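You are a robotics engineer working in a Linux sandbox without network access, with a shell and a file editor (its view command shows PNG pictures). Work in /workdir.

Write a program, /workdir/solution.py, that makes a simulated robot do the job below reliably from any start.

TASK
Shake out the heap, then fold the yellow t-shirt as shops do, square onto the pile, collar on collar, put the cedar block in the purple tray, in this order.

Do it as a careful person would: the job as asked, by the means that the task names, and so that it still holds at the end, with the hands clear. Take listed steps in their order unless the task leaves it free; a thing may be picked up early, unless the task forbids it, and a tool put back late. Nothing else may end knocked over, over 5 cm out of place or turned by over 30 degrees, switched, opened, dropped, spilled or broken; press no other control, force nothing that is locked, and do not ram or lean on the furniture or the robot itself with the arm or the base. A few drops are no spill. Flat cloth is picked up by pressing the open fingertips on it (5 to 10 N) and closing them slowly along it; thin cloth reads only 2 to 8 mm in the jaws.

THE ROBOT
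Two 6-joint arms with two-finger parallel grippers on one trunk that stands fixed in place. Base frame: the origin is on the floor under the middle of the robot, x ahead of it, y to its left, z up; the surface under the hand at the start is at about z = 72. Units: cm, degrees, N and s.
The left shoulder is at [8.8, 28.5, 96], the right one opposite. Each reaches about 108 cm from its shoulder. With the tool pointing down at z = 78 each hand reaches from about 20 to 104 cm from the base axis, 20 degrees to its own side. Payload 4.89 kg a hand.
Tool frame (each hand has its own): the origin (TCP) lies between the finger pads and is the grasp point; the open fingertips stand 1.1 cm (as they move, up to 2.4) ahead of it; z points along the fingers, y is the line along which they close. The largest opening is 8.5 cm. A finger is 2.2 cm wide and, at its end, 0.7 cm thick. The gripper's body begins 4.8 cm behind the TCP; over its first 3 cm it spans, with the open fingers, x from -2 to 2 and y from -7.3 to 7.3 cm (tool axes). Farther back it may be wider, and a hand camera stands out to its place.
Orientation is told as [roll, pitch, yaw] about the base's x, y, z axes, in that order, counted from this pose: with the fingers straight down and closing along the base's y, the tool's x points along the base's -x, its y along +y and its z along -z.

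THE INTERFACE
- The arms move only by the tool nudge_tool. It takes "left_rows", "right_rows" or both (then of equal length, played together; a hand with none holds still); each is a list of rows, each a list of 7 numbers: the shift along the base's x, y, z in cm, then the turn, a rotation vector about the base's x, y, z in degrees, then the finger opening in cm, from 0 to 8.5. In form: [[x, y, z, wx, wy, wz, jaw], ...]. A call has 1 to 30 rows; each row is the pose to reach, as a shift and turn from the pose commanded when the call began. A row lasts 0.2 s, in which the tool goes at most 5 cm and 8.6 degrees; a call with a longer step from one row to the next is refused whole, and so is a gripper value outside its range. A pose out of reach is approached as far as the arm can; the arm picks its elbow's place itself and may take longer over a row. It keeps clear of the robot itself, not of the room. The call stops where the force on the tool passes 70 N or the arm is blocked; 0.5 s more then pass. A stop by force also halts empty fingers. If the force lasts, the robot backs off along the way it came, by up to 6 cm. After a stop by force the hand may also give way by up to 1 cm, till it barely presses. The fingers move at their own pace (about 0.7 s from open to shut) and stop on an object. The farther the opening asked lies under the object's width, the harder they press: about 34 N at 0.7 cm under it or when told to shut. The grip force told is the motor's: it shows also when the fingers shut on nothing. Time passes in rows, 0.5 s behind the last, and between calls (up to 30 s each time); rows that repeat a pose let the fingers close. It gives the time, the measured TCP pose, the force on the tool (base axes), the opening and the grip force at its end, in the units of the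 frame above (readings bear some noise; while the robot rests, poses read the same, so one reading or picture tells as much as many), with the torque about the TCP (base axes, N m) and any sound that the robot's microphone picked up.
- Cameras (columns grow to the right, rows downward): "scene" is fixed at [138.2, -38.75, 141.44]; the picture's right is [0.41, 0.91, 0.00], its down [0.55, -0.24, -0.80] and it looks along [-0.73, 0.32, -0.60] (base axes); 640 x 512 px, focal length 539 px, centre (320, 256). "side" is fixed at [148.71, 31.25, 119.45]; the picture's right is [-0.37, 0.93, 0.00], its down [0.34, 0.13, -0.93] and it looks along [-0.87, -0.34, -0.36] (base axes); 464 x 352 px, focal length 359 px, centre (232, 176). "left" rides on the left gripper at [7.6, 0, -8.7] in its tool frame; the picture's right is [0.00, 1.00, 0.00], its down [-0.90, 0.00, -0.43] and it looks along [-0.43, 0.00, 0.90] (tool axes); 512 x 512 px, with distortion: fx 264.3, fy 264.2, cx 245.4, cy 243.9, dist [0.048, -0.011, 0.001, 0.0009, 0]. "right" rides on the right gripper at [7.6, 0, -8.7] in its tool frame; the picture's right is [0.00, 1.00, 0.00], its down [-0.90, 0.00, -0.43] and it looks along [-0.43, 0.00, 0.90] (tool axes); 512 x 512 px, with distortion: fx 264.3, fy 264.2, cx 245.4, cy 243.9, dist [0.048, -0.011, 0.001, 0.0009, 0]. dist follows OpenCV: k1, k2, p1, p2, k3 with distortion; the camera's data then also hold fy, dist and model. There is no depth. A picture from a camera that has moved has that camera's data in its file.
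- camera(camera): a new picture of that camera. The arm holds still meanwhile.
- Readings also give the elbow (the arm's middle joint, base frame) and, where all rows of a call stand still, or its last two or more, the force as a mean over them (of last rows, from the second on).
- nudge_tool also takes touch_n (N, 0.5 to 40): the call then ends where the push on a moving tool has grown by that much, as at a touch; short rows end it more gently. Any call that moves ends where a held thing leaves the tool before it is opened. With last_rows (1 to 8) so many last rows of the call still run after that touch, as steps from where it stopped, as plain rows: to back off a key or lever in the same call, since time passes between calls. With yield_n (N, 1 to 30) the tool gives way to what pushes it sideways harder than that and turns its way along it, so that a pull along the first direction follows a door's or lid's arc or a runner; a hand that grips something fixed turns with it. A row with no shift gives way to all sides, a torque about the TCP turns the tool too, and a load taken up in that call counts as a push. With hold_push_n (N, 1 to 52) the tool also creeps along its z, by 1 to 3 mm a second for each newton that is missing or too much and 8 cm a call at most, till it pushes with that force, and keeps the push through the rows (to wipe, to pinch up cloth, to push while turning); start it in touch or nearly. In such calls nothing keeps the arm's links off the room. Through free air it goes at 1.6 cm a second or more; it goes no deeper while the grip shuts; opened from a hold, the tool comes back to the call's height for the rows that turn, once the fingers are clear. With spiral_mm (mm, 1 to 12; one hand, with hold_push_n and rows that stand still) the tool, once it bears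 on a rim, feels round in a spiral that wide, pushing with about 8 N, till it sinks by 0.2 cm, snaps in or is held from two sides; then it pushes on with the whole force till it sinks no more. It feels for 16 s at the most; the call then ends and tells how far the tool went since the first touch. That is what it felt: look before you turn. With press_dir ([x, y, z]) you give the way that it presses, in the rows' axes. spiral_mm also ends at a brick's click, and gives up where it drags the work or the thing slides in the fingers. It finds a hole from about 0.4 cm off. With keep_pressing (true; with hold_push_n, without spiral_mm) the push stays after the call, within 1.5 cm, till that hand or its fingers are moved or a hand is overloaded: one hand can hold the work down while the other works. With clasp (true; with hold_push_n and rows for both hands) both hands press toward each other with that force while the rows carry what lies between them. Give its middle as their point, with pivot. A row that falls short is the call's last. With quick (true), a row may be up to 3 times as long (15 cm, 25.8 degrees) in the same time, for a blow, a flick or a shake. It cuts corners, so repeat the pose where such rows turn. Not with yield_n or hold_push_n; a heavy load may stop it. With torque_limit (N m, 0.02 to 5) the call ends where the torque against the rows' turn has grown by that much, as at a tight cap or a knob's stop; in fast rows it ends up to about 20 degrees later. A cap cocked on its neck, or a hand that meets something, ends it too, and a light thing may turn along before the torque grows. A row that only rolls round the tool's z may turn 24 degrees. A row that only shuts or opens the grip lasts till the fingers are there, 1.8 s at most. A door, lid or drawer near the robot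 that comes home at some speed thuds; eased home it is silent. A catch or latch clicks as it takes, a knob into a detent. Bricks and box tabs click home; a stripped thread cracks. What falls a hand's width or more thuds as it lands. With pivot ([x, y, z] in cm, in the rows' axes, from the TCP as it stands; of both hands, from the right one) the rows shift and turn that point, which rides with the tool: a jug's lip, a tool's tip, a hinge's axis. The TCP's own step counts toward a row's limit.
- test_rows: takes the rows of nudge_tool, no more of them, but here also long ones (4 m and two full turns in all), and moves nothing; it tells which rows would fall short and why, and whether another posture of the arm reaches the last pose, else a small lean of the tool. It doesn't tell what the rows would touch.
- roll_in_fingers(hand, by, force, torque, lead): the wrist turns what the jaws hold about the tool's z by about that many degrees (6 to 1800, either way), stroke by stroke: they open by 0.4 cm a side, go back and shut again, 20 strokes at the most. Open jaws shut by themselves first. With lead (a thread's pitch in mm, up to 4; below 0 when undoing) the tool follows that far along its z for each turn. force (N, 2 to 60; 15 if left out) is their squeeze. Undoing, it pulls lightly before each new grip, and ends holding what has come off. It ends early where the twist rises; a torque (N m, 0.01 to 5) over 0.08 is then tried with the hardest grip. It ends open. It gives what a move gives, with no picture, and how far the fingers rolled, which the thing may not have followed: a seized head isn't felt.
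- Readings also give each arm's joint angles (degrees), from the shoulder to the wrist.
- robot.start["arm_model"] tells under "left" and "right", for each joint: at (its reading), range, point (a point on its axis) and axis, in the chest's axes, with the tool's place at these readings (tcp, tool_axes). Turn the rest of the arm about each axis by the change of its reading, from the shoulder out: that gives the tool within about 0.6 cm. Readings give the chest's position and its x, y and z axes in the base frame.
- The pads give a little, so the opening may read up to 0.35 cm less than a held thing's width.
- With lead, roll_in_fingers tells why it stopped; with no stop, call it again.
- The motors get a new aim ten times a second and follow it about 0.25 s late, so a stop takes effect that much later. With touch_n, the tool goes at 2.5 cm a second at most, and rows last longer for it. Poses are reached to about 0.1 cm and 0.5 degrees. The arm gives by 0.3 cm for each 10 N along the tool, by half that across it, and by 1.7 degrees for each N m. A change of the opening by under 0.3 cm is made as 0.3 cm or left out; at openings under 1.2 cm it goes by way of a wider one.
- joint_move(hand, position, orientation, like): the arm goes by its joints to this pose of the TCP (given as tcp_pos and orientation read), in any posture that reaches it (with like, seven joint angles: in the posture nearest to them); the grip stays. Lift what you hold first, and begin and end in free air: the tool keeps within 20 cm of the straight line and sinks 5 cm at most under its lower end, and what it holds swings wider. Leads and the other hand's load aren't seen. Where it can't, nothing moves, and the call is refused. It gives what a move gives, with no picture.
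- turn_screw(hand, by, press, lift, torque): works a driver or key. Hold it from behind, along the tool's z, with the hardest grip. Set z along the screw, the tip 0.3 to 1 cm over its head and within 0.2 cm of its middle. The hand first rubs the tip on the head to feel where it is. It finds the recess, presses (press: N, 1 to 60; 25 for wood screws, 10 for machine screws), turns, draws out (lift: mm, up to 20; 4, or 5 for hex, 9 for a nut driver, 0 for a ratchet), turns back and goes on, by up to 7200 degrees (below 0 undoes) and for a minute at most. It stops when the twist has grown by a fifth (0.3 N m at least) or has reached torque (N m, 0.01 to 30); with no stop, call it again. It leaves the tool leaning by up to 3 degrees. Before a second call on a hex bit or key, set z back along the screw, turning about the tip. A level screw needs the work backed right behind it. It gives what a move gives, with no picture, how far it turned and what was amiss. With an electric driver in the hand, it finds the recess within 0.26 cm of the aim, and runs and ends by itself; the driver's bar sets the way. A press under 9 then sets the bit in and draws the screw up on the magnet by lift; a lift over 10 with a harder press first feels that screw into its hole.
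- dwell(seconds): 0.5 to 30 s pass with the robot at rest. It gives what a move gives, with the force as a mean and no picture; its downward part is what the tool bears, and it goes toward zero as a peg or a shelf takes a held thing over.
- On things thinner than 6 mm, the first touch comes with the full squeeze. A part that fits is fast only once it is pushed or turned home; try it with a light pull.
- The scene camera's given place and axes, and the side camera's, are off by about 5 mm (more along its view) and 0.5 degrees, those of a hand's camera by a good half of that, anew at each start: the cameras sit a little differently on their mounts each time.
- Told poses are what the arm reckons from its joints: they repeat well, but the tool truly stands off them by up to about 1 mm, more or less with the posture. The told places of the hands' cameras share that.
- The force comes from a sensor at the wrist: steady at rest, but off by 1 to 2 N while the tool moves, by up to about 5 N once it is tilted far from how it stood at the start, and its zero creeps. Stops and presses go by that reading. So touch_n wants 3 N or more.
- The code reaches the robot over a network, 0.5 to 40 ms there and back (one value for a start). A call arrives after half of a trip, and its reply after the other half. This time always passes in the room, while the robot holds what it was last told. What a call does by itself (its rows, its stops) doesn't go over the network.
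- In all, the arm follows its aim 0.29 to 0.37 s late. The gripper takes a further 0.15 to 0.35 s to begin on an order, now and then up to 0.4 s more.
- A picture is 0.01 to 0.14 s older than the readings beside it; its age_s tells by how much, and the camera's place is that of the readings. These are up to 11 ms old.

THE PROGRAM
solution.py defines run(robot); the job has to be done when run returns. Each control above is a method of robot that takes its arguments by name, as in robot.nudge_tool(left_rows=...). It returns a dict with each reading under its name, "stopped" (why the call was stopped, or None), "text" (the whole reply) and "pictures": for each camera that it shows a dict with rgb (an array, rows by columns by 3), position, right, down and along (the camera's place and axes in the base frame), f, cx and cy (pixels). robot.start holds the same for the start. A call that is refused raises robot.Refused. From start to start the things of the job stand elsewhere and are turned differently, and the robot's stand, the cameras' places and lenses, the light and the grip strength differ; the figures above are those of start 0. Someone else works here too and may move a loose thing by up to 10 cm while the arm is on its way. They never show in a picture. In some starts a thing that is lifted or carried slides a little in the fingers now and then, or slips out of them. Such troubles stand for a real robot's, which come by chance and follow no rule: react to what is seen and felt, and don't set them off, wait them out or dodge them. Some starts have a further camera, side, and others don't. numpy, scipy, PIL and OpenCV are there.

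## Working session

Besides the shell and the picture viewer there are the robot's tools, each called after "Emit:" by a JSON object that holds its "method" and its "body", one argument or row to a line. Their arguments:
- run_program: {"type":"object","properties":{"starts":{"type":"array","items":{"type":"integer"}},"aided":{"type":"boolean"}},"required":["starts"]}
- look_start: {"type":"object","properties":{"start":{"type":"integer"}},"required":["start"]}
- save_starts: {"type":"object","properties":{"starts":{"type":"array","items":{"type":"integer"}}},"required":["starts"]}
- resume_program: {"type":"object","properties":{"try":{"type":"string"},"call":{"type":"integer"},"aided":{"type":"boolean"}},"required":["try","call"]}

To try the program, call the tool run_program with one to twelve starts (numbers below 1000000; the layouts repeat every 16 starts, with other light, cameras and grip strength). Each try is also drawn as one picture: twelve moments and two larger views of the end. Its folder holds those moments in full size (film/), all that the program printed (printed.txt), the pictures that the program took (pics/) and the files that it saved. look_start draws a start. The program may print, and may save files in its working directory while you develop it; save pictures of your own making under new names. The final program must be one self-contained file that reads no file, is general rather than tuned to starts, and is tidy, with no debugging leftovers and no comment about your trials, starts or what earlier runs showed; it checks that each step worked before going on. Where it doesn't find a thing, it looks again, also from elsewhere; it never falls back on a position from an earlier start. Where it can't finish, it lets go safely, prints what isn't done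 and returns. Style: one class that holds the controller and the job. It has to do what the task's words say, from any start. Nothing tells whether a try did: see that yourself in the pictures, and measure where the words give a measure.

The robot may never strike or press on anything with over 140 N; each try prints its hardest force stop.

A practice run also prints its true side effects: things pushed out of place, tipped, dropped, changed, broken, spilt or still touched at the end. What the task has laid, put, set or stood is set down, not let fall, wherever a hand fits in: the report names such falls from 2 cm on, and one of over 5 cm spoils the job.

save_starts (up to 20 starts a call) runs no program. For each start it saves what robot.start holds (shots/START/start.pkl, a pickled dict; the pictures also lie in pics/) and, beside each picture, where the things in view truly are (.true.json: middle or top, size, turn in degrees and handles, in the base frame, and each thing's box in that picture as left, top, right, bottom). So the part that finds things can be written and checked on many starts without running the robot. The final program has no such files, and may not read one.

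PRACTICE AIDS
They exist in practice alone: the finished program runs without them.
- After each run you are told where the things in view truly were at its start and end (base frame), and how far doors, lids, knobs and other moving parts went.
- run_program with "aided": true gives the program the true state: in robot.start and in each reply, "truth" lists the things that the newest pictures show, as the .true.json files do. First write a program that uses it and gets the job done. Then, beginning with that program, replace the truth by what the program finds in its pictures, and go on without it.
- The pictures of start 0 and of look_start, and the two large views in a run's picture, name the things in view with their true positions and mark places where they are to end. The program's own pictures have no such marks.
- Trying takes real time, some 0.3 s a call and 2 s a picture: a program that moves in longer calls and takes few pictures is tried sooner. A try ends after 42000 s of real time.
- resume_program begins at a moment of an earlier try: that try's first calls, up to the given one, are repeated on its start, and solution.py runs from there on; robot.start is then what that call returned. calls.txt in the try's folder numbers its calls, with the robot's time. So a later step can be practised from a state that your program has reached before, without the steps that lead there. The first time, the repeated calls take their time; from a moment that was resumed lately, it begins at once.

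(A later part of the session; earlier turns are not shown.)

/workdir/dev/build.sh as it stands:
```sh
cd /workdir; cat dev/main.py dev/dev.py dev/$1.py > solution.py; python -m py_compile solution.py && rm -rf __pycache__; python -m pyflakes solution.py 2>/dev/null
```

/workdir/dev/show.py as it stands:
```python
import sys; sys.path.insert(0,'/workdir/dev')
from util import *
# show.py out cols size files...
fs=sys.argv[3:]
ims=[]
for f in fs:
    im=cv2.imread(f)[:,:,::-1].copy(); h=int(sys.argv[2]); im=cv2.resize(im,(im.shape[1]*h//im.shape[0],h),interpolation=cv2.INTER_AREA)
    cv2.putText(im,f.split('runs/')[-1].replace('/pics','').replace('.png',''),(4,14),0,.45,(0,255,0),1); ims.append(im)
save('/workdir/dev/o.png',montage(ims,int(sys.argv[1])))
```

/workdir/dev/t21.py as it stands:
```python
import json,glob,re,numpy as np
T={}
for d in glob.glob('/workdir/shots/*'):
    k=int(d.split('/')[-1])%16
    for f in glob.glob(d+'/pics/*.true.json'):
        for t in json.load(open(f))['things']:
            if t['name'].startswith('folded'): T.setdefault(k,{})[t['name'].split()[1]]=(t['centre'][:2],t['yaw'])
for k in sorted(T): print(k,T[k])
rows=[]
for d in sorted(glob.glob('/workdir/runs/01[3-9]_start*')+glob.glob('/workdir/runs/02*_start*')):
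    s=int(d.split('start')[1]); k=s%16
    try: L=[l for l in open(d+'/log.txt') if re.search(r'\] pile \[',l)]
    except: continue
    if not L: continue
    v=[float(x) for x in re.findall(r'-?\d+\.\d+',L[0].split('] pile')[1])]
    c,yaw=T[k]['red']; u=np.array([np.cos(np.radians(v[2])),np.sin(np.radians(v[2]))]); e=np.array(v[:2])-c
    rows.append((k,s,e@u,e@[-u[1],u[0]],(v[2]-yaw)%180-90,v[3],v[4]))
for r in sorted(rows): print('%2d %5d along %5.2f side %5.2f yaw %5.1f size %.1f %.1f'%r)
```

```bash
cd /workdir && sed -i 's/    if not L: continue/    if not L or k not in T: continue/' dev/t21.py && python dev/t21.py | tail -n +16
```

```text
 0    16 along  0.11 side  0.30 yaw   0.9 size 23.2 19.4
 0    32 along -0.11 side -0.20 yaw   1.4 size 23.1 19.2
 0    48 along -0.40 side  0.11 yaw   0.8 size 23.0 19.0
 1    17 along -0.00 side -0.10 yaw   0.8 size 23.1 19.3
 1    49 along -0.30 side  0.02 yaw   0.9 size 22.8 19.2
 3    19 along -0.41 side -0.18 yaw   1.3 size 22.8 19.2
 3    35 along -0.20 side  0.01 yaw   1.3 size 22.9 19.0
 3    51 along -0.41 side -0.18 yaw   1.4 size 22.7 19.1
 3    67 along -0.80 side -0.07 yaw   1.5 size 22.6 18.9
 4    20 along  0.29 side -0.21 yaw   1.3 size 22.9 19.0
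 4  4804 along -0.21 side -0.19 yaw   2.0 size 23.0 19.2
 5    21 along -0.59 side  0.13 yaw   1.6 size 22.6 18.7
 5    37 along -0.20 side  0.01 yaw   0.9 size 22.8 19.0
 5    53 along  0.10 side  0.10 yaw   0.9 size 23.0 19.0
 5    69 along -0.19 side  0.21 yaw   0.6 size 23.1 19.2
 5  3205 along  0.21 side  0.29 yaw   1.2 size 22.7 18.7
 6    22 along -0.08 side  0.50 yaw   1.3 size 23.6 19.4
 7    39 along -0.10 side  0.10 yaw   1.2 size 23.1 19.2
 7    55 along -0.20 side -0.09 yaw   1.3 size 22.9 19.1
 8    40 along -0.30 side  0.01 yaw   0.7 size 23.2 19.2
 9    25 along -0.30 side  0.11 yaw   1.0 size 22.7 18.9
 9    41 along -0.10 side  0.00 yaw   1.1 size 23.2 19.2
 9    57 along -0.50 side  0.01 yaw   0.9 size 22.4 18.7
 9    73 along -0.20 side  0.30 yaw   0.8 size 22.4 18.7
 9    89 along -0.10 side  0.30 yaw   0.9 size 23.2 19.2
 9   105 along -0.09 side  0.30 yaw   1.2 size 22.7 18.7
 9   105 along  0.01 side  0.30 yaw   1.2 size 22.4 18.7
 9   105 along  0.01 side  0.30 yaw   1.2 size 22.4 18.7
 9   105 along  0.01 side  0.30 yaw   1.2 size 22.4 18.7
 9   121 along  0.10 side -0.00 yaw   0.9 size 23.2 19.2
 9   137 along  0.10 side  0.10 yaw   0.7 size 22.7 19.0
10    26 along  0.19 side -0.31 yaw   1.0 size 22.2 18.7
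10    58 along -0.10 side  0.00 yaw   1.0 size 22.6 18.9
10  1610 along -0.02 side -0.50 yaw   1.3 size 22.9 19.0
11    27 along -0.19 side  0.21 yaw   0.5 size 22.8 19.0
11    43 along -0.61 side -0.38 yaw   0.6 size 22.6 19.0
12    44 along -0.20 side  0.11 yaw   1.1 size 22.9 19.1
13    29 along  0.10 side -0.10 yaw   0.5 size 22.8 19.2
13    61 along -0.22 side -0.39 yaw   1.3 size 22.5 18.8
14    30 along -0.50 side  0.02 yaw   1.3 size 22.8 19.0
14    46 along -0.01 side -0.30 yaw   0.6 size 23.2 19.4
14    62 along -0.11 side -0.30 yaw   1.2 size 23.1 19.4
15    47 along -0.22 side -0.49 yaw   0.4 size 22.7 19.0
15    63 along -0.30 side  0.11 yaw   0.5 size 22.7 18.9
```

```bash
cd /workdir && for d in $(ls -d runs/01[3-9]_start* | awk -F'start' '{print ($2%16)" "$0}' | sort -n | cut -d' ' -f2); do s=${d##*start}; grep -H "on pile" $d/log.txt 2>/dev/null | sed -E "s/runs\/([0-9]+)_start([0-9]+)\/log.txt:\[[ 0-9.]*\]/L$((s%16)) \1 \2/"; done; cat dev/r6.py dev/br6.sh dev/res.sh
```

```text
L0 013 16 on pile [-1.6, -0.9] 12.27 [24.3, 20.2] 0.32 [[-3.6, 1.8], [0.7, -1.5], [3.9, -3.3], [-0.4, 3.7]]
L0 014 32 on pile [0.4, -0.2] -3.09 [23.4, 19.0] 0.08 [[1.1, -1.0], [0.0, 0.7], [-0.8, 0.2], [0.2, -0.6]]
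L0 019 48 on pile [-0.5, 0.0] -2.27 [22.3, 19.0] 0.08 [[-1.1, -0.1], [0.3, 0.3]]
L1 013 17 on pile [0.9, 0.2] 0.26 [22.0, 19.8] 0.08 [[0.4, 0.5], [0.4, 0.0], [-1.4, 0.4], [-1.5, 0.1]]
L1 019 49 on pile [-0.2, 0.4] 2.42 [22.2, 18.9] 0.11 [[-0.4, 0.4], [-0.2, -0.7]]
L2 013 18 on pile [-0.6, 0.1] -0.61 [21.2, 20.0] 0.06 [[-1.6, 0.3], [-1.8, 0.3], [-0.5, 0.5], [-0.3, 0.1]]
L2 014 34 on pile [-0.2, 0.3] -1.92 [24.3, 20.3] 0.11 [[0.6, 0.4], [-0.1, 0.6], [0.3, 1.2], [1.0, -0.2]]
L2 014 50 on pile [1.5, 1.4] 3.45 [23.8, 20.7] 0.12 [[1.2, 2.8], [2.4, -1.4], [-0.6, 1.3], [-1.8, -0.0]]
L2 014 66 on pile [1.1, 1.1] 2.09 [23.9, 19.0] 0.12 [[1.4, 1.7], [2.1, -1.4], [-0.2, 0.8], [-0.9, -0.5]]
L2 015 1602 on pile [1.1, -0.0] -2.09 [22.9, 19.0] 0.1 [[0.9, -0.1], [-1.0, 0.3]]
L2 015 1602 on pile [0.9, -0.1] 0.47 [23.0, 19.2] 0.11 [[1.1, 0.1], [-0.8, 0.2]]
L3 013 19 on pile [0.5, -1.4] -1.81 [22.6, 19.6] 0.08 [[0.6, -1.6], [0.0, 1.9], [-1.0, -0.9], [-0.4, 1.2]]
L3 014 35 on pile [-1.1, -1.1] -2.16 [23.1, 18.3] 0.07 [[-0.5, -1.9], [-1.2, 1.2], [1.0, -1.0], [1.7, 0.4]]
L3 015 51 on pile [-0.9, -1.2] -1.24 [22.3, 18.8] 0.09 [[-1.3, -1.4], [0.7, 1.1]]
L3 019 67 on pile [-1.4, 0.1] 2.5 [21.6, 18.5] 0.09 [[-2.0, 0.1], [1.0, -0.4]]
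L4 013 20 on pile [0.8, -0.3] -0.88 [22.1, 19.2] 0.07 [[0.7, -0.4], [0.4, 0.5], [-1.2, -0.1], [-0.9, 0.2]]
L4 015 4804 on pile [-0.4, -0.1] -0.17 [21.5, 18.8] 0.08 [[-1.3, -0.3], [-0.4, -0.2]]
L5 013 21 on pile [-1.2, 0.1] -1.28 [21.3, 18.7] 0.06 [[-1.6, -0.1], [-2.1, 0.1], [0.3, 0.4], [0.7, -0.3]]
L5 014 37 on pile [-0.2, -0.5] -4.39 [23.1, 20.8] 0.13 [[0.8, -0.5], [-0.8, 2.3], [-0.4, 1.2], [1.2, 0.5]]
L5 014 53 on pile [1.0, 0.2] -2.86 [23.3, 19.0] 0.11 [[1.8, -0.3], [0.8, 0.4], [-1.2, 0.8], [-0.3, -0.8]]
L5 014 69 on pile [-0.7, -0.3] -0.94 [23.8, 18.8] 0.11 [[-0.2, -0.7], [-0.5, 0.3], [0.8, -0.3], [1.1, -0.1]]
L5 015 3205 on pile [0.3, -0.2] -1.56 [23.0, 18.8] 0.09 [[0.3, -0.5], [0.0, 0.3]]
L6 013 22 on pile [-2.0, -0.3] 5.43 [22.5, 21.0] 0.12 [[-3.6, 1.5], [-1.6, -0.0], [2.4, -0.6], [0.4, 2.1]]
L6 013 22 on pile [-1.7, -0.0] 6.89 [22.9, 20.6] 0.12 [[-3.4, 1.9], [-0.9, -0.8], [2.5, -0.9], [-0.0, 1.9]]
L6 013 22 on pile [-1.2, 0.1] 7.06 [22.7, 20.5] 0.1 [[-3.0, 2.0], [-0.5, -1.1], [2.0, -0.8], [-0.6, 1.7]]
L7 015 39 on pile [-0.1, -0.4] -2.96 [22.0, 19.8] 0.12 [[-1.2, -0.4], [-0.1, 0.9]]
L7 019 55 on pile [0.5, -0.0] -0.59 [23.5, 18.5] 0.11 [[0.6, -0.4], [-0.1, -0.2]]
L8 015 40 on pile [-0.8, -0.3] -3.16 [22.0, 19.6] 0.09 [[-1.1, -0.4], [0.5, 0.6]]
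L9 013 25 on pile [0.9, -3.2] 14.89 [26.2, 20.5] 0.2 [[-0.4, 0.7], [4.8, 0.4], [3.0, -6.0], [-2.3, 7.2]]
L9 014 41 on pile [1.1, 0.8] 4.12 [24.6, 19.4] 0.07 [[1.0, 1.7], [2.4, -1.6], [0.3, -0.0], [-1.1, 0.2]]
L9 014 73 on pile [1.3, 1.1] 7.49 [24.0, 20.5] 0.14 [[0.5, 3.4], [3.2, -2.0], [0.6, 0.2], [-2.1, 1.1]]
L9 015 105 on pile [1.5, 0.4] 4.79 [23.6, 18.8] 0.14 [[2.3, 0.8], [-0.9, -0.6]]
L9 015 89 on pile [1.3, -0.0] 2.63 [23.9, 19.4] 0.13 [[1.3, 0.2], [-1.1, -0.2]]
L9 016 105 on pile [1.0, 0.4] 3.37 [22.9, 19.6] 0.14 [[1.5, 1.0], [-0.5, -0.3]]
L9 017 105 on pile [1.8, -0.6] -2.07 [21.9, 18.8] 0.07 [[1.4, -0.7], [-2.1, 0.8]]
L9 018 105 on pile [1.7, 0.1] -0.45 [23.3, 18.7] 0.1 [[2.0, 0.0], [-1.3, -0.1]]
L9 019 121 on pile [1.9, 0.0] -1.82 [24.3, 18.6] 0.13 [[2.2, 0.0], [-1.3, -0.3]]
L9 019 137 on pile [0.2, -0.0] -4.02 [20.5, 18.7] 0.09 [[-0.9, -0.3], [-1.3, 0.2]]
L9 019 137 on pile [2.2, -0.4] -2.7 [22.7, 18.7] 0.11 [[1.8, -0.0], [-2.0, 0.4]]
L10 013 26 on pile [1.2, -0.5] -4.23 [21.5, 18.5] 0.08 [[1.4, -1.4], [0.0, 1.1], [-2.3, 0.2], [-0.9, -0.5]]
L10 015 1610 on pile [0.4, -0.1] -0.01 [22.0, 18.6] 0.07 [[-0.2, -0.4], [-0.8, -0.1]]
L10 015 1610 on pile [-0.2, -0.3] 1.38 [21.9, 18.3] 0.08 [[-0.7, -0.6], [-0.4, 0.0]]
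L10 019 58 on pile [0.0, -0.2] -0.52 [22.3, 18.8] 0.08 [[-0.2, -0.3], [-0.3, 0.2]]
L11 013 27 on pile [0.9, -0.1] -0.09 [22.1, 19.6] 0.09 [[0.6, 0.1], [0.6, 0.4], [-1.3, 0.2], [-1.3, 0.4]]
L11 014 43 on pile [-0.7, 0.2] 1.31 [23.4, 19.4] 0.12 [[-0.5, 0.7], [-0.0, -0.2], [1.3, 0.1], [0.8, 0.3]]
L12 015 44 on pile [0.3, -0.5] -2.5 [22.8, 18.8] 0.08 [[-0.2, -0.6], [-0.1, 0.5]]
L13 013 29 on pile [0.8, 0.1] 0.62 [22.0, 19.5] 0.06 [[0.3, 0.4], [0.5, -0.0], [-1.1, 0.2], [-1.4, 0.2]]
L13 019 61 on pile [-0.2, -0.5] 0.83 [21.5, 18.0] 0.06 [[-0.7, -0.9], [-0.3, 0.0]]
L14 013 30 on pile [0.9, -0.2] -0.69 [22.1, 19.8] 0.1 [[0.7, 0.1], [0.5, 0.7], [-1.4, 0.4], [-1.2, 0.4]]
L14 015 46 on pile [0.1, -0.6] -2.26 [23.0, 19.5] 0.07 [[-0.0, -0.5], [-0.3, 0.8]]
L14 019 62 on pile [0.6, 0.4] -2.11 [23.0, 21.2] 0.1 [[0.2, 1.3], [-0.5, 0.6]]
L15 015 47 on pile [-0.1, -0.4] 1.66 [21.6, 18.9] 0.09 [[-0.7, -0.4], [-0.5, 0.1]]
L15 019 63 on pile [0.1, 0.1] -1.24 [21.7, 18.8] 0.08 [[-0.5, -0.1], [-0.6, -0.1]]
def run(robot):
    import traceback, os
    b = ShirtFolder(robot)
    try:
        b.survey(); b.measure_pile(); b.see_shirt(GRID[b.shirt].mean(0), 1.5)
        b.__dict__.update(PAR); b.note('PAR', PAR); b.carry_to_pile(); b.check_pile()
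    except Exception: b.note(traceback.format_exc())
    b.note('END')
cd /workdir; sh dev/build.sh r6; echo "PAR=dict($1)" >> solution.py
cd /workdir; grep -hE "PAR|open|over|laid|on pile|!|Error|Setback|pinched" runs/$1_start$2/log.txt | awk '!s[substr($0,14,40)]++' | cut -c1-220; python dev/fin.py $1 320 4 "over:-1:0,laid:-1:0,on pile:-1:0,on pile:-1:1" $2; date
```

```bash
cd /workdir && sed -n '/HEM/,/on pile/p' runs/019_start67/log.txt | cut -c1-260; sed -n '/HEM/,/on pile/p' runs/019_start121/log.txt | cut -c1-260; python dev/fin.py 019 360 5 "pinched:-1:0,hung:-1:0,over:-1:0,laid:-1:0,on pile:-1:1" 67 121 62 49
```

```text
[ 2101 155.0] HEM
[ 2105 158.1] pile [53.8, 60.4, 2.9] [22.6, 18.8]
[ 2105 158.1] package [54.6, -0.8, 3.0] [21.9, 18.5] 0.08
[ 2105 158.1] short [-0.9, -0.5] spots [7.4, 7.5] [7.4, -7.5] [64.9, -7.8, 72.9, 93.0, 6.8, -24.7, 5.0]
[ 2105 158.1] open 25 [[-34.1, -57.1], [-22.5, -43.6], [-22.4, -34.5], [-27.0, -26.4], [-31.9, -26.6], [-33.7, -26.7]]
[ 2105 158.1] short [-0.9, -0.5] spots [7.4, 7.5] [7.4, -7.5] [64.9, -7.8, 72.9, 93.0, 6.8, -24.7, 5.0]
[ 2105 158.1] open 25 [[-34.1, -57.1], [-21.0, -44.3], [-17.3, -36.6], [-16.7, -29.9], [-17.7, -25.9], [-18.7, -26.0]]
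[ 2105 158.1] short [-0.9, -0.5] spots [7.4, 7.5] [7.4, -7.5] [64.9, -7.8, 72.9, 93.0, 6.8, -24.7, 5.0]
[ 2105 158.1] open 25 [[-34.1, -57.1], [-19.8, -45.0], [-13.5, -38.8], [-9.2, -33.6], [-5.8, -28.6], [-3.7, -25.2]]
[ 2105 158.1] margin [-1.3, 3.2, 3.7]
[ 2143 163.5]   down | [64.2 7.2 72.5 93.2 5.5 0.6] F [-0.2, -0.9, 4.0] T [10.0, 12.0] w 5.0 j 112 112 | [ 65. -7.8 72.7 92.8 6.6 -24.5] F [-1.8, 0.7, 0.0] T [-1.0, -12.0] w 5.0 j -85 85
[ 2170 164.6]   down | [64.2 7.2 72.4 93.2 5.6 0.6] F [-0.4, -0.7, 6.0] T [9.0, 17.0] w 5.03 j 112 112 | [ 65. -7.8 72.7 92.8 6.5 -24.5] F [-2.7, 1.1, 5.0] T [-3.0, -21.0] w 5.03 j -85 85
[ 2259 167.3]   pinched | [62.2 7.1 72.6 92.9 5. 0.6] F [1.9, -0.3, 10.4] T [-1.0, -5.0] w 0.68 j 112 112 | [ 62.8 -7.9 72.7 92.7 6.4 -24.9] F [0.4, 2.7, 6.2] T [-4.0, -11.0] w 0.65 j -84 85
[ 2363 170.4]   hung | [48.6 6.7 98.1 93. -0. 0.2] F [-0.2, -1.6, -1.0] T [2.0, -3.0] w 0.65 j 119 119 | [ 49.5 -8.9 98. 92.8 1. -24.9] F [-0.9, 3.3, -2.8] T [-11.0, -6.0] w 0.65 j -81 82
[ 2496 175.5]   over | [62.5 68.1 97.1 92.9 0.1 0.4] F [0.0, -4.3, -0.4] T [-6.0, 2.0] w 0.65 j 56 56 | [ 63.3 52.6 96.9 92.7 -34.8 -57.2] F [-1.4, 6.2, -4.4] T [22.0, -24.0] w 0.65 j -37 37
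[ 2633 180.7]   laid | [ 44.7 67.5 78.4 92.7 -19.9 -0.6] F [0.6, -0.4, 0.5] T [-11.0, 0.0] w 0.65 j 34 34 | [ 45.5 51.8 78.3 92.9 -19. -25.7] F [-0.1, 2.6, -1.4] T [-4.0, -10.0] w 0.65 j -33 33
[ 2686 188.4] snap 8 [52.1, 60.3] 364
[ 2686 188.4] on pile [-1.4, 0.1] 2.5 [21.6, 18.5] 0.09 [[-2.0, 0.1], [1.0, -0.4]]
[ 2239 167.2] HEM
[ 2243 170.7] pile [81.0, -40.5, -179.0] [23.2, 19.2]
[ 2243 170.7] package [73.7, 1.3, -177.3] [22.2, 18.3] 0.06
[ 2243 170.7] short [0.0, 0.0] spots [7.9, -7.3] [7.9, 7.4] [62.9, 8.1, 72.9, -87.3, -6.7, 24.7, 5.0]
[ 2243 170.7] open 21 [[-5.3, 27.4], [-6.5, 32.3], [-11.4, 36.1], [-20.2, 39.3], [-41.4, 44.3]]
[ 2243 170.7] short [0.0, 0.0] spots [7.9, -7.3] [7.9, 7.4] [62.9, 8.1, 72.9, -87.3, -6.7, 24.7, 5.0]
[ 2243 170.7] open 21 [[-5.3, 27.4], [-7.8, 31.3], [-13.0, 34.8], [-21.3, 38.0], [-41.8, 43.9]]
[ 2243 170.7] short [0.0, 0.0] spots [7.9, -7.3] [7.9, 7.4] [62.9, 8.1, 72.9, -87.3, -6.7, 24.7, 5.0]
[ 2243 170.7] open 21 [[-5.3, 27.4], [-9.1, 30.1], [-14.4, 32.8], [-22.5, 36.1], [-41.8, 43.2]]
[ 2243 170.7] margin [3.4, 3.4, 3.4]
[ 2328 177.0]   down | [ 63. 8.1 72.7 -87.3 -6.7 24.9] F [1.8, 0.5, 0.5] T [-12.0, 19.0] w 5.04 j -75 -75 | [ 63.6 -6.6 72.5 -87.3 -5.7 -0.3] F [-0.7, 0.1, 3.4] T [-2.0, -20.0] w 5.0 j 108 -108
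[ 2360 178.1]   down | [ 63. 8.1 72.7 -87.2 -6.6 24.8] F [1.3, 0.8, 3.8] T [-17.0, 25.0] w 5.04 j -75 -75 | [ 63.7 -6.5 72.5 -87.3 -5.8 -0.3] F [-1.0, 0.0, 5.0] T [-8.0, -25.0] w 5.0 j 108 -108
[ 2446 180.7]   pinched | [ 65.1 8.1 72.6 -87.6 -6.8 25.2] F [0.8, -0.7, 5.0] T [-23.0, 21.0] w 0.61 j -76 -76 | [ 65.8 -6.4 72.6 -87.1 -5.6 0. ] F [-2.6, -0.3, 10.4] T [-5.0, -13.0] w 0.71 j 107 -107
[ 2525 183.7]   hung | [ 78.4 9.1 98.7 -87.5 -1.3 25. ] F [0.6, -0.6, -0.9] T [-16.0, 7.0] w 0.53 j -80 -80 | [ 79.1 -6.1 98.8 -87. 0.1 0. ] F [-0.1, 1.3, -0.8] T [7.0, -5.0] w 0.71 j 104 -104
[ 2607 187.5]   over | [ 71.4 -33.1 97.7 -89.3 -6.9 28.3] F [1.6, -0.2, -1.1] T [-23.0, 22.0] w 0.53 j -49 -49 | [ 71.8 -48.3 97.8 -88.8 -0. 0.3] F [-0.1, 2.1, -0.2] T [-3.0, -3.0] w 0.71 j 72 -72
[ 2730 192.1]   laid | [ 86. -32.8 81.5 -89.4 -41. 44.5] F [5.1, -1.4, 0.0] T [-9.0, 49.0] w 0.53 j -49 -49 | [ 86.4 -48. 81.6 -89.1 21.1 1.3] F [0.1, 1.3, 0.0] T [26.0, 4.0] w 0.67 j 78 -78
[ 2784 200.4] snap 9 [79.6, -40.6] 392
[ 2785 200.4] on pile [1.9, 0.0] -1.82 [24.3, 18.6] 0.13 [[2.2, 0.0], [-1.3, -0.3]]
```

View /workdir/dev/o.png

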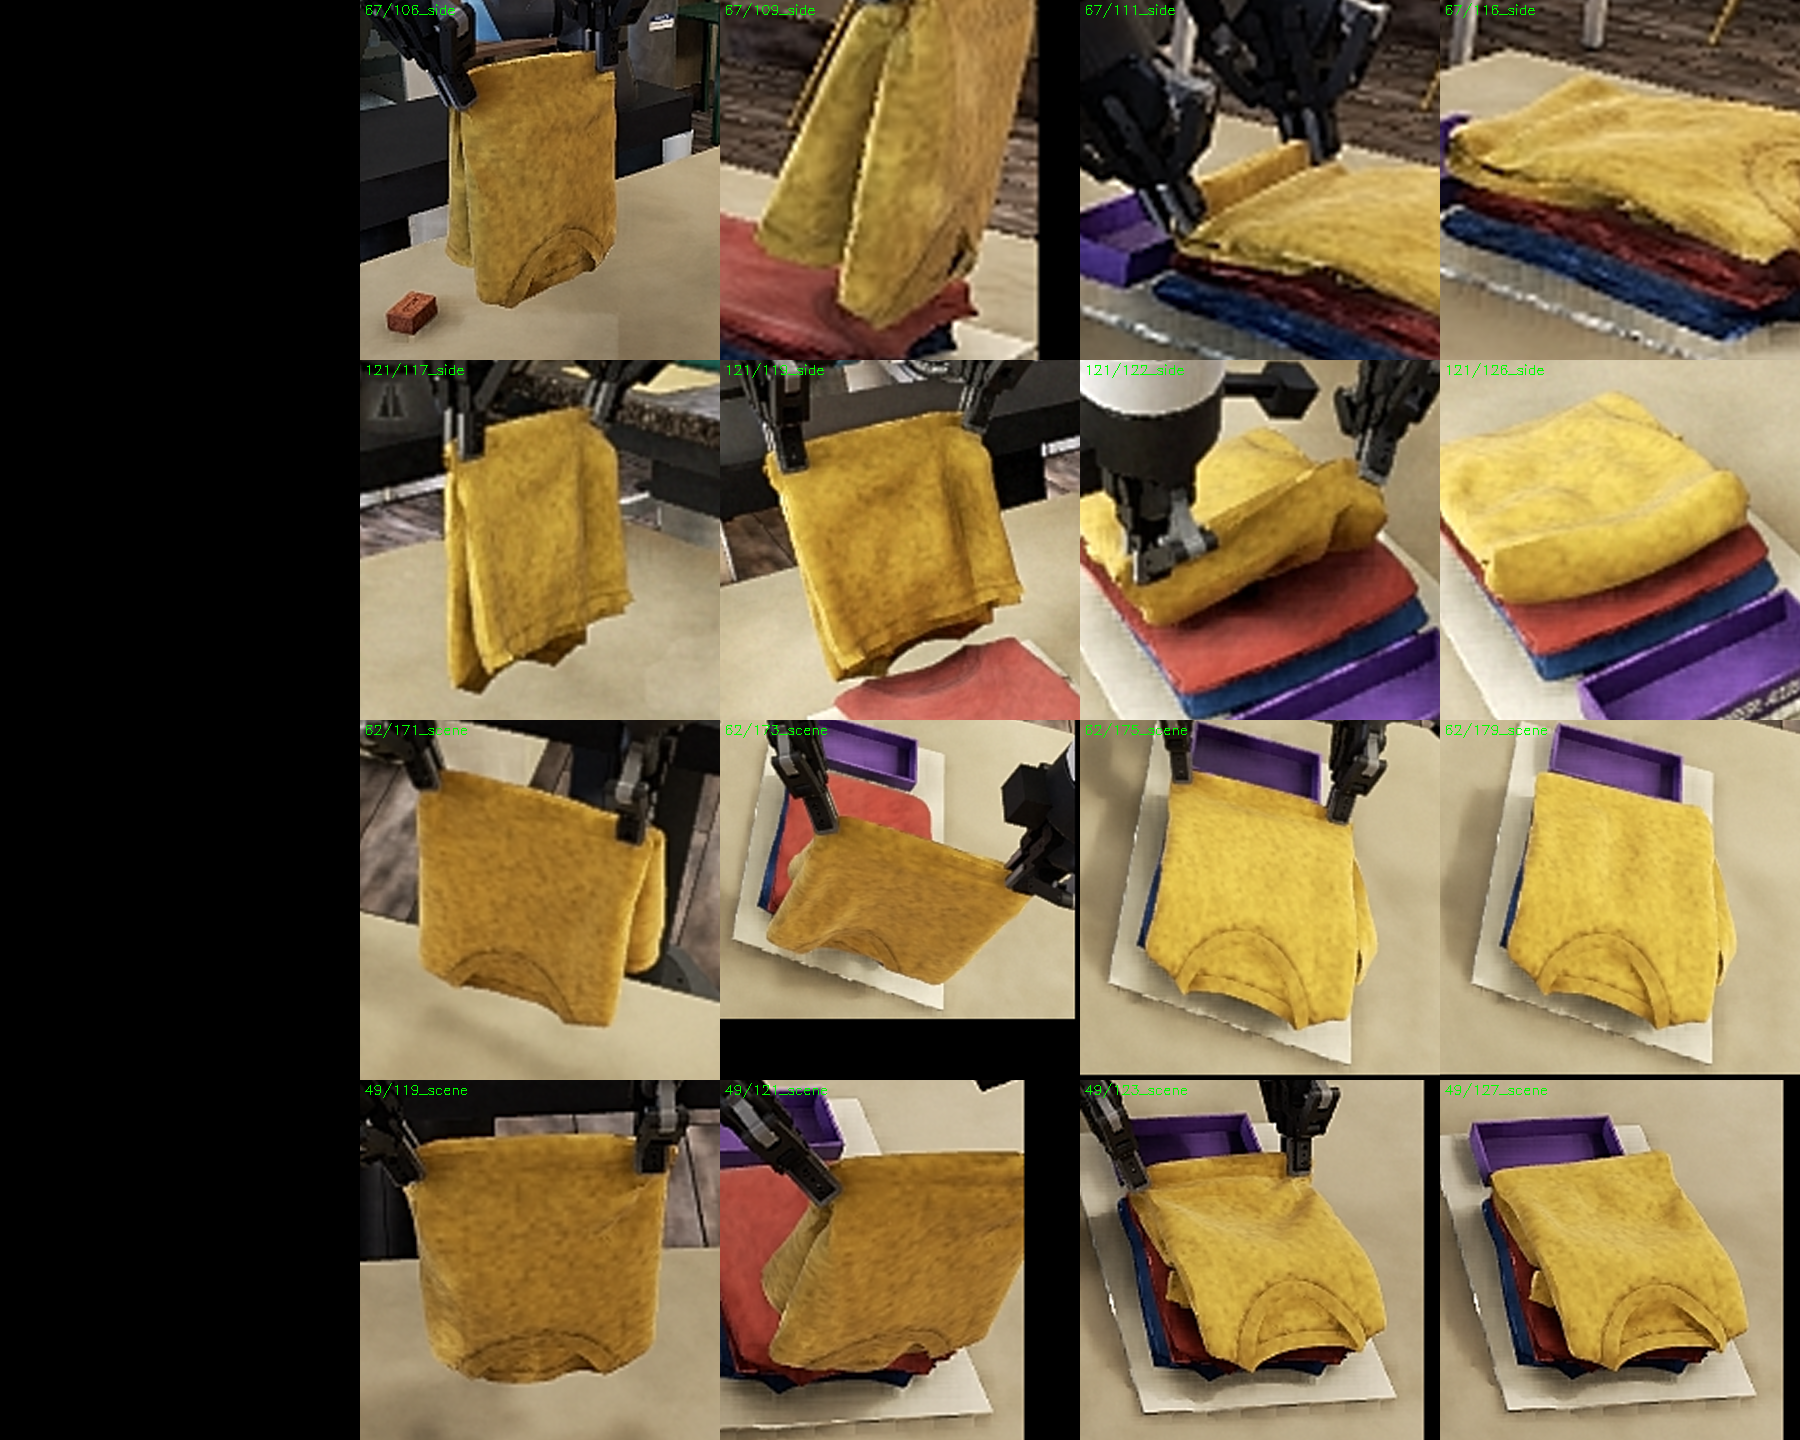

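```bash
cd /workdir && grep -vE "  (down|pinched|taut) " runs/019_start61/log.txt | cut -c1-250 | head -90
```

```text
[   12   6.2] pile [57.6, 55.1, 2.3] [22.5, 18.8]
[   12   6.2] place [68.5, 0.0] wanted [1.0, 0.0]
[   16   9.5] snap 1 [72.0, -21.8] 296
[  304  29.5] snap 2 [70.8, -6.2] 532
[  304  29.5] hems [(np.float32(2.32), array([  75.5,    2.6, -149.5])), (np.float32(1.45), array([63.2, -8.8,  0.8])), (np.float32(2.48), array([66.2, -9.2, 12.9]))]
[  304  29.5] flat [62.1, -7.0, -0.0] 15.73 22.91 19.97
[  305  29.5] plans [6.3, -10.0, 6.3, -22.8, 6.3, -10.0, 6.3, -22.8]
[  535  42.6]   lifted | [ 51.2 17.2 119. -16.2 0. 0. ] F [0.4, 0.0, 0.2] T [0.0, 4.0] w 0.36 j -3 -3 | [ 74.8 17.3 119. 50. -26.1 -22.7] F [-0.8, 3.6, 2.4] T [-51.0, 4.0] w 0.28 j -18 18
[  788  54.3]   laid | [ 47.4 -13.3 73.3 -16.3 -0.1 -0.1] F [1.9, 0.6, 0.3] T [-5.0, -2.0] w 0.36 j 26 26 | [ 78.7 -13.4 73.3 49.9 -0.7 -0.1] F [-1.0, 0.1, 0.3] T [-2.0, 13.0] w 0.28 j -38 38
[  821  56.4] place [68.5, 0.0] wanted [1.0, 0.0]
[  826  59.5] snap 3 [61.7, 1.8] 1235
[  826  59.5] hems [(np.float32(2.22), array([ 63.4, -14.1,  95.1])), (np.float32(2.57), array([ 80.1,   1.4, 177.7])), (np.float32(0.91), array([  67.8,   20.2, -110.2])), (np.float32(3.14), array([49.8, -6.6, 32.5]))]
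[  826  59.5] flat [68.9, 20.4, -111.4] 3.47 4.04 40.97
[  827  59.5] plans [-7.7, -32.1, -7.7, -32.1, 7.0, 4.0, 7.0, -13.7]
[ 1039  73.8]   lifted | [ 51.5 -17.1 119.1 42.7 -4.6 5.8] F [-0.1, -0.4, -0.1] T [6.0, -2.0] w 0.32 j 84 84 | [ 74.1 -17.3 119. 7.5 -3.8 -1.1] F [0.3, 0.6, -0.7] T [-7.0, 5.0] w 0.32 j 2 -1
[ 1251  84.8]   laid | [48.8 13.3 73.3 43. 0.2 0.6] F [2.6, 0.0, 0.0] T [-5.0, -1.0] w 0.32 j 62 61 | [76.6 13.4 73.2 8. -0.4 0.2] F [-2.4, 0.0, -0.1] T [4.0, 2.0] w 0.32 j 22 -22
[ 1276  87.8] place [68.2, 0.0] wanted [1.0, 0.0]
[ 1280  90.9] snap 4 [63.3, -5.6] 1336
[ 1280  90.9] hems [(np.float32(0.71), array([ 64.2,  14.9, -92.4])), (np.float32(3.74), array([ 55.4, -18.2,  51.5]))]
[ 1280  90.9] flat [64.1, 15.2, -92.1] 1.28 1.3 42.25
[ 1280  90.9] front [76.69999694824219, 68.4000015258789]
[ 1281  90.9] plans [4.2, -17.7, 4.2, -17.7, 4.2, 7.2, 4.2, 7.2]
[ 1423 103.4]   lifted | [ 50.4 17. 119. 0.3 -22.7 0.1] F [-0.3, -0.4, -1.1] T [6.0, -9.0] w 0.32 j 17 16 | [ 75.1 17.2 119. 0.3 -22.9 -26.9] F [-1.0, 3.2, 1.0] T [-42.0, -6.0] w 0.44 j 32 -32
[ 1572 113.9]     ! left hand out of reach, approached as far as the arm can: row 16 (row 16: the arm would meet the other arm; short by 3.1 cm and 4.0 degrees)
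[ 1583 114.8]     ! left hand out of reach, approached as far as the arm can: row 1 (row 1: the arm would meet the other arm; short by 3.8 cm and 5.0 degrees)
[ 1596 115.7]     ! left hand out of reach, approached as far as the arm can: row 1 (row 1: the arm would meet the other arm; short by 3.1 cm and 4.0 degrees)
[ 1613 116.5]     ! left hand out of reach, approached as far as the arm can: row 1 (row 1: the arm would meet the other arm; short by 2.6 cm and 3.0 degrees)
[ 1613 116.5] SETBACK an arm was held up: out of reach
[ 1872 137.4] place [68.5, 0.0] wanted [1.0, 0.0]
[ 1879 140.9] snap 5 [60.8, 11.7] 1232
[ 1879 140.9] hems [(np.float32(1.37), array([60.2, -7. , 75.5])), (np.float32(1.41), array([ 79.1,   4.5, 162.2])), (np.float32(2.8), array([  69.2,   24.8, -109.5])), (np.float32(2.95), array([ 50. ,  24.2, -65.8]))]
[ 1879 140.9] flat [59.8, -6.1, 82.7] 9.41 7.92 36.55
[ 1879 140.9] plans [-21.1, 7.1, -21.1, 7.1, 4.1, 7.1, 4.1, 7.1]
[ 2079 153.5]   lifted | [ 50.4 17.2 119. -37.3 0.2 -0.1] F [0.5, -0.5, -0.3] T [6.0, 4.0] w 0.48 j -23 -23 | [ 75.2 17.1 118.9 38.9 -26.8 -22.7] F [-0.7, 3.6, 1.8] T [-50.0, 2.0] w 0.24 j -7 7
[ 2317 165.6]   laid | [ 47.9 -13.4 73.4 -37.3 0. -0.1] F [1.4, 0.1, 0.4] T [5.0, -8.0] w 0.48 j 4 5 | [ 77.8 -13.3 73.2 39.2 -0.4 0.2] F [-1.3, 0.4, -0.3] T [-5.0, 9.0] w 0.24 j -27 27
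[ 2350 167.7] place [68.2, 0.0] wanted [1.0, 0.0]
[ 2360 170.9] snap 6 [59.1, 3.2] 1228
[ 2360 170.9] hems [(np.float32(1.41), array([ 62.5, -15.5,  89.7])), (np.float32(2.03), array([ 78.1,   0.4, 177.9])), (np.float32(2.79), array([ 63.1,  18.6, -97.9])), (np.float32(2.01), array([43.2, -1.4, 17.2]))]
[ 2360 170.9] flat [63.3, -18.8, 103.9] 5.95 6.54 39.73
[ 2360 170.9] plans [-27.6, 7.2, -27.6, 7.2, 4.2, 7.2, 4.0, 7.2]
[ 2556 185.2]   lifted | [ 75.3 17. 119.1 -105.2 -5.3 1.9] F [0.0, -0.3, -0.4] T [6.0, 1.0] w 0.28 j -96 -96 | [ 50.3 17.2 119. -35. -4. -4.7] F [0.6, 0.7, -0.7] T [-8.0, 6.0] w 0.48 j 78 -77
[ 2760 196.8]   laid | [ 77.3 -13.3 73.2 -105.2 -0.9 -0.1] F [-1.8, 0.2, -0.1] T [1.0, 7.0] w 0.32 j -76 -76 | [ 48.3 -13.3 73.2 -35.3 0.3 0. ] F [2.3, 0.3, 0.2] T [1.0, -4.0] w 0.48 j 54 -54
[ 2782 198.9] place [68.2, 0.0] wanted [1.0, 0.0]
[ 2790 202.8] snap 7 [59.6, 3.5] 1268
[ 2790 202.8] hems [(np.float32(1.23), array([ 62.4, -15.9,  88.5])), (np.float32(2.13), array([ 78.3,  -0.3, 175.8])), (np.float32(2.88), array([  64.3,   18.9, -102. ])), (np.float32(3.73), array([ 49.3,  13.7, -42.1])), (np.float32(1.9), array([43
[ 2790 202.8] flat [63.2, -18.2, 102.0] 5.17 5.4 40.49
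[ 2790 202.8] plans [6.7, 5.7, 6.7, 5.7]
[ 2917 214.8]   lifted | [ 58.9 17. 119. 10.4 0.3 -0.9] F [0.8, 0.3, -0.6] T [-5.0, 12.0] w 0.24 j 23 22 | [ 58.8 -16.7 118.9 154.6 -0.2 -0.1] F [0.0, 0.2, -1.3] T [-1.0, 0.0] w 0.44 j -142 143
[ 3033 225.7]   laid | [84.2 20.2 73.3 9.9 -0. 0.2] F [-0.3, -2.3, 0.0] T [-3.0, -2.0] w 0.24 j 16 16 | [ 84.2 -20.2 73.3 155. -0.3 0.1] F [-0.6, 1.5, 0.1] T [14.0, -4.0] w 0.44 j -149 149
[ 3048 227.8] place [68.2, 0.0] wanted [1.0, 0.0]
[ 3054 232.7] snap 8 [70.4, -2.7] 1132
[ 3054 232.7] hems [(np.float32(2.01), array([ 65.2, -20. ,  65. ])), (np.float32(2.18), array([ 70.6,  17.8, -82.6])), (np.float32(0.68), array([53.5,  1.2, -8.5]))]
[ 3054 232.7] flat [53.0, 0.7, -8.9] 9.03 9.99 35.39
[ 3055 232.7] plans [6.4, -21.0, 6.2, -17.0, 6.4, -21.0, 6.2, -17.0]
[ 3155 247.0]   lifted | [ 75.3 -17.2 119. -47.1 -26.8 22.7] F [-1.9, -0.6, -1.7] T [1.0, -24.0] w 0.28 j -15 -15 | [ 50.1 -17.2 119. 36.6 0.1 -0.2] F [0.2, 0.4, -1.5] T [-7.0, 2.0] w 0.32 j -23 22
[ 3268 257.8]   laid | [ 77.3 13.5 73.2 -47.1 -1.1 0.2] F [-1.3, -1.1, 0.2] T [14.0, 5.0] w 0.28 j -35 -35 | [48.3 13.3 73.2 36.4 0.2 0. ] F [1.0, -0.1, -0.6] T [3.0, -10.0] w 0.32 j 5 -5
[ 3283 259.8] place [68.2, 0.0] wanted [1.0, 0.0]
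[ 3287 262.9] snap 9 [62.3, -5.4] 1376
[ 3287 262.9] hems [(np.float32(3.5), array([ 69.6, -18.5, 124.9])), (np.float32(0.79), array([ 63.2,  15. , -92.2]))]
[ 3287 262.9] flat [62.5, 15.7, -91.3] 0.88 1.41 42.96
[ 3287 262.9] front [85.69999694824219, 81.4000015258789]
[ 3287 262.9] plans [4.2, -18.7, 4.2, -18.7, 4.2, 4.5, 4.2, 4.5]
[ 3389 275.5]   lifted | [ 50.2 17.3 118.9 0.4 -23.6 -0.6] F [-0.1, -0.3, -1.2] T [4.0, -11.0] w 0.32 j 17 17 | [ 75.4 17.2 119. 0.5 -22.7 -27.9] F [-1.2, 3.5, 1.3] T [-48.0, -7.0] w 0.32 j 32 -32
[ 3494 284.9]     ! left hand out of reach, approached as far as the arm can: row 15 (row 15: the arm would meet the other arm; short by 0.4 cm and 1.0 degrees)
[ 3505 285.8]     ! left hand out of reach, approached as far as the arm can: row 1 (row 1: the arm would meet the other arm; short by 3.3 cm and 4.0 degrees)
[ 3518 286.7]     ! left hand out of reach, approached as far as the arm can: row 1 (row 1: the arm would meet the other arm; short by 3.6 cm and 5.0 degrees)
[ 3532 287.6]     ! left hand out of reach, approached as far as the arm can: row 1 (row 1: the arm would meet the other arm; short by 3.8 cm and 5.0 degrees)
[ 3532 287.6] SETBACK an arm was held up: out of reach
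[ 3851 309.4] place [68.5, 0.0] wanted [1.0, 0.0]
[ 3854 311.8] snap 10 [62.0, 12.6] 1114
[ 3854 311.8] hems [(np.float32(0.78), array([60.7, -4.4, 82.4])), (np.float32(1.37), array([ 79. ,   7.3, 165.1])), (np.float32(2.16), array([  69.4,   26.1, -111.5])), (np.float32(2.71), array([ 53.2,  24.4, -61.3]))]
[ 3854 311.8] flat [60.4, -4.5, 82.0] 7.7 8.42 35.25
[ 3855 311.8] plans [-17.3, 7.1, -17.3, 7.1, 4.1, 7.1, 4.1, 7.1]
[ 4117 323.8]   lifted | [ 50.2 17.3 119. -40.3 0.2 -0.1] F [-0.3, 0.0, -0.3] T [1.0, -5.0] w 0.48 j -26 -26 | [ 75.3 17.1 119. 40.3 -26.6 -22.7] F [-1.0, 3.4, 1.1] T [-42.0, -6.0] w 0.28 j -8 8
[ 4435 335.4]   laid | [ 48. -13.4 73.3 -39.8 0. -0.1] F [1.4, 0.5, 0.8] T [2.0, -6.0] w 0.52 j 2 2 | [ 77.5 -13.4 73.2 40.2 -0.8 -0. ] F [-1.2, 0.2, -0.3] T [-3.0, 8.0] w 0.32 j -28 29
[ 4470 337.4] place [68.2, 0.0] wanted [1.0, 0.0]
[ 4475 340.8] snap 11 [60.0, 2.8] 1231
[ 4475 340.8] hems [(np.float32(1.49), array([ 62.2, -15.6,  85.4])), (np.float32(1.39), array([ 78.6,  -0.2, 174.9])), (np.float32(2.62), array([ 64.5,  18.4, -97. ])), (np.float32(2.19), array([43.4, -1. , 15.9]))]
[ 4475 340.8] flat [78.6, -0.2, 174.9] 6.82 6.68 38.21
[ 4475 340.8] plans [6.3, 3.3, 6.3, 3.2, 6.3, 3.3, 6.3, 3.2]
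[ 4716 355.4]   lifted | [ 77.3 17.2 118.9 30.9 -8.3 3. ] F [-0.2, 0.0, -0.6] T [2.0, 0.0] w 0.32 j 39 39 | [ 48.2 17.2 119. -43.2 -2.5 -2.7] F [0.0, 0.3, -0.7] T [-1.0, -2.0] w 0.32 j 87 -87
[ 4890 363.0]     ! left hand out of reach, approached as far as the arm can: row 2 (row 2: the arm would meet the other arm; short by 0.8 cm and 1.0 degrees)
[ 4930 364.8]     ! left hand out of reach, approached as far as the arm can: row 1 (row 1: the arm would meet the other arm; short by 4.2 cm and 5.0 degrees)
[ 5046 369.3]   laid | [ 79.2 -13.4 73.3 30.6 -0. 0.4] F [0.0, -0.1, 0.4] T [2.0, 2.0] w 0.32 j 59 59 | [ 46.3 -13.5 73.2 -42.8 0.1 0.1] F [0.7, 0.5, 0.0] T [-3.0, 5.0] w 0.32 j 62 -63
[ 5088 371.4] place [68.2, 0.0] wanted [1.0, 0.0]
[ 5095 375.6] snap 12 [62.3, 4.0] 1414
[ 5095 375.6] hems [(np.float32(2.35), array([ 62. , -15.6,  88.4])), (np.float32(2.85), array([ 80.1,  -0.5, 175.7])), (np.float32(3.63), array([  73.2,   14.7, -130.9])), (np.float32(0.76), array([41.8, -0.7, 13.3]))]
[ 5095 375.6] flat [41.4, -0.7, 13.7] 0.57 0.82 42.78
[ 5095 375.6] front [5.400000095367432, 8.5]
[ 5095 375.6] plans [6.2, -18.6, 6.4, -20.8, 6.2, -18.6, 6.4, -20.8]
```

```bash
cd /workdir && python dev/snaps.py 019 1 20 61 62; cat dev/snaps.py
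```

```text
import sys; sys.path.insert(0,'/workdir/dev')
from util import *
# snaps.py run first last starts...
run,a,b=sys.argv[1],int(sys.argv[2]),int(sys.argv[3]); rows=[]
for d in ([f'runs/{run}_start{s}' for s in sys.argv[4:]] or sorted(glob.glob(f'runs/{run}_start*'),key=lambda d:int(d.split('start')[1]))):
    fs=sorted(glob.glob(d+'/snap_*.png')); fs=fs[a:b] if b else fs[a:]
    ims=[cv2.imread(f)[:,:,::-1].copy() for f in fs]; n=(b-a)
    ims+=[np.zeros((240,240,3),np.uint8)]*(n-len(ims))
    cv2.putText(ims[0],d.split('start')[1],(2,232),0,.6,(0,255,0),2); rows.append(np.hstack(ims))
save('dev/o.png',np.vstack(rows))
```

View /workdir/dev/o.png

```text
read_image /workdir/dev/o.png failed: ret.returncode=1, ret.stderr=b'convert: the picture is 4560x480 pixels; each side may be at most 4096\n'
```

```bash
cd /workdir && python dev/show.py 8 240 runs/019_start61/snap_{01..16}.png runs/019_start62/snap_{01..12}.png; sed -n '/ 90.9\] snap 4/,/SETBACK/p' runs/019_start61/log.txt | cut -c1-250;  grep -E "snap|flat|front|SETBACK" runs/019_start62/log.txt | cut -c1-150; cat dev/t13.py | head -50
```

```text
[ 1280  90.9] snap 4 [63.3, -5.6] 1336
[ 1280  90.9] hems [(np.float32(0.71), array([ 64.2,  14.9, -92.4])), (np.float32(3.74), array([ 55.4, -18.2,  51.5]))]
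[ 1280  90.9] flat [64.1, 15.2, -92.1] 1.28 1.3 42.25
[ 1280  90.9] front [76.69999694824219, 68.4000015258789]
[ 1281  90.9] plans [4.2, -17.7, 4.2, -17.7, 4.2, 7.2, 4.2, 7.2]
[ 1294  96.3]   down | [50.2 14.6 72.1 39.1 -1.4 2.3] F [-0.4, -0.4, 2.0] T [6.0, -9.0] w 4.0 j 55 55 | [ 78.2 13.6 72.2 -45.8 -2.5 6.1] F [-0.7, -0.3, 2.2] T [10.0, 0.0] w 3.96 j 77 -77
[ 1313  97.4]   down | [50.2 14.6 72. 39.2 -1.4 2.2] F [-0.8, 0.2, 4.9] T [2.0, -5.0] w 4.04 j 55 55 | [ 78.2 13.6 72.2 -45.8 -2.5 6. ] F [-1.3, -1.1, 4.0] T [9.0, -3.0] w 3.96 j 77 -77
[ 1361  99.9]   pinched | [51.2 13.2 72.1 39.2 -1.6 1.9] F [-0.9, 1.9, 9.0] T [-1.0, -2.0] w 0.32 j 56 56 | [ 76.9 12.5 72.2 -45.9 -2.7 5.9] F [1.5, 0.1, 4.4] T [5.0, 7.0] w 0.48 j 77 -77
[ 1423 103.4]   lifted | [ 50.4 17. 119. 0.3 -22.7 0.1] F [-0.3, -0.4, -1.1] T [6.0, -9.0] w 0.32 j 17 16 | [ 75.1 17.2 119. 0.3 -22.9 -26.9] F [-1.0, 3.2, 1.0] T [-42.0, -6.0] w 0.44 j 32 -32
[ 1468 106.3]   taut | [ 46.6 17.1 119. 0.3 -22.7 -0. ] F [0.5, -0.4, -1.4] T [5.0, -13.0] w 0.32 j 18 18 | [ 78.8 17.2 119.1 0.5 -27.5 -29.5] F [-1.5, 3.6, 2.0] T [-50.0, 7.0] w 0.4 j 31 -31
[ 1572 113.9]     ! left hand out of reach, approached as far as the arm can: row 16 (row 16: the arm would meet the other arm; short by 3.1 cm and 4.0 degrees)
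[ 1583 114.8]     ! left hand out of reach, approached as far as the arm can: row 1 (row 1: the arm would meet the other arm; short by 3.8 cm and 5.0 degrees)
[ 1596 115.7]     ! left hand out of reach, approached as far as the arm can: row 1 (row 1: the arm would meet the other arm; short by 3.1 cm and 4.0 degrees)
[ 1613 116.5]     ! left hand out of reach, approached as far as the arm can: row 1 (row 1: the arm would meet the other arm; short by 2.6 cm and 3.0 degrees)
[ 1613 116.5] SETBACK an arm was held up: out of reach
[   16  10.6] snap 1 [93.2, -41.0] 296
[  353  32.8] snap 2 [78.1, -8.5] 639
[  864  61.0] snap 3 [72.7, -3.4] 1075
[  864  61.0] flat [55.9, -3.0, -1.5] 10.44 11.27 32.47
[ 1316  93.2] snap 4 [66.2, -5.2] 1391
[ 1316  93.2] flat [65.0, 15.8, -87.6] 1.33 1.01 43.05
[ 1316  93.2] front [5.5, 5.800000190734863]
[ 1628 121.4] snap 5 [72.2, -1.3] 1379
[ 2049 148.8] snap 6 [73.6, -4.3] 1162
[ 2049 148.8] flat [55.6, -3.3, -2.6] 8.37 9.28 34.6
[ 2460 179.3] snap 7 [65.1, -5.1] 1390
[ 2460 179.3] flat [66.0, 16.0, -92.6] 1.13 1.52 42.95
[ 2460 179.3] front [61.099998474121094, 56.099998474121094]
[ 2811 207.8] snap 8 [65.3, -3.3] 1371
[ 2811 207.8] flat [65.6, -24.1, 91.6] 1.05 1.49 43.48
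[ 2811 207.8] front [5.0, 5.800000190734863]
[ 3059 237.1] snap 9 [71.2, -0.8] 1402
[ 3059 237.1] flat [92.2, -1.9, 177.6] 0.83 0.33 43.04
[ 3059 237.1] front [5.199999809265137, 4.099999904632568]
[ 3151 251.9] snap 10 [71.6, 2.1] 1101
[ 3268 267.7] snap 11 [71.9, -1.8] 771
[ 3419 287.5] snap 12 [61.8, -1.1] 405
[ 3978 318.1] snap 13 [77.9, 35.2] 439
[ 3978 318.1] front [48.20000076293945]
[ 3982 320.5] snap 14 [77.9, 35.2] 439
[ 3985 322.4] snap 15 [77.9, 35.2] 439
[ 4005 338.7] snap 16 [77.9, 35.2] 439
[ 4008 341.9] snap 17 [77.9, 35.2] 439
[ 4031 360.9] snap 18 [77.9, 35.2] 439
[ 4034 362.0] snap 19 [77.9, 35.2] 439
from mock import *
r=Mock(0); b=ShirtFolder(r)
names=['upper','fore','fore-knuckle','link','wrist','palm','lens','fingers']
def P(x,y,z,yaw,a,c,jaw=0): return np.array([x,y,z,yaw,a,c,jaw],float)
def g(tag,L,R):
    (p,r),(q,s)=b.links('left',L),b.links('right',R)
    D=np.linalg.norm(p[:,None]-q[None],axis=2)-r[:,None]-s[None]
    M=D.reshape(8,12,8,12).min((1,3)); o=np.dstack(np.unravel_index(np.argsort(M.ravel())[:3],M.shape))[0]
    i,j=np.unravel_index(D.argmin(),D.shape)
    print(tag,[(names[i],names[j],round(M[i,j],1)) for i,j in o],p[i],q[j])
if __name__=='__main__':
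    g('stop105',P(72.9,17.1,119,-136.4,0,0),P(43.1,17.2,119,-39.7,0,0))
    g('ok105',P(70.5,17.1,119,-136.4,0,0),P(45.5,17.2,119,-39.7,0,0))
    g('stop39',P(73.1,17.2,118.8,-137.3,0,0),P(42.9,17.2,119,-44.8,0,0))
    g('46',P(58.7,-24.9,72.2,2.3,0,-2.9,4),P(91.9,-19.7,72.1,2.6,0.1,-1.7,4))
    g('46up',P(58.7,-24.9,85,2.3,0,-2.9,4),P(91.9,-19.7,85,2.6,0.1,-1.7,4))
    g('46shut',P(58.7,-23,75,2.3,0,5,0),P(91.9,-18,74,2.6,0.1,5,0))
    g('ok',P(82,-16.1,119,-43.9,-27.9,22.1),P(51.5,-15.9,119,49.2,0,0))
    g('ok',P(75.4,-16.7,119,-48.8,-20.7,17.7),P(44.6,-16.7,119,47.9,0,0))
    g('ok',P(50.2,-15.4,119,47.9,0,0),P(80.8,-15.5,119,90.8,-6.9,-2.6))
    g('ok',P(77.5,-12.5,119,1.9,-15.4,20.9),P(38.5,-12.5,119,2,-20.9,-.9))
    g('bad',P(77.5,12.5,76,1.9,-5,0),P(38.5,12.5,76,2,-20.9,-.9))
```

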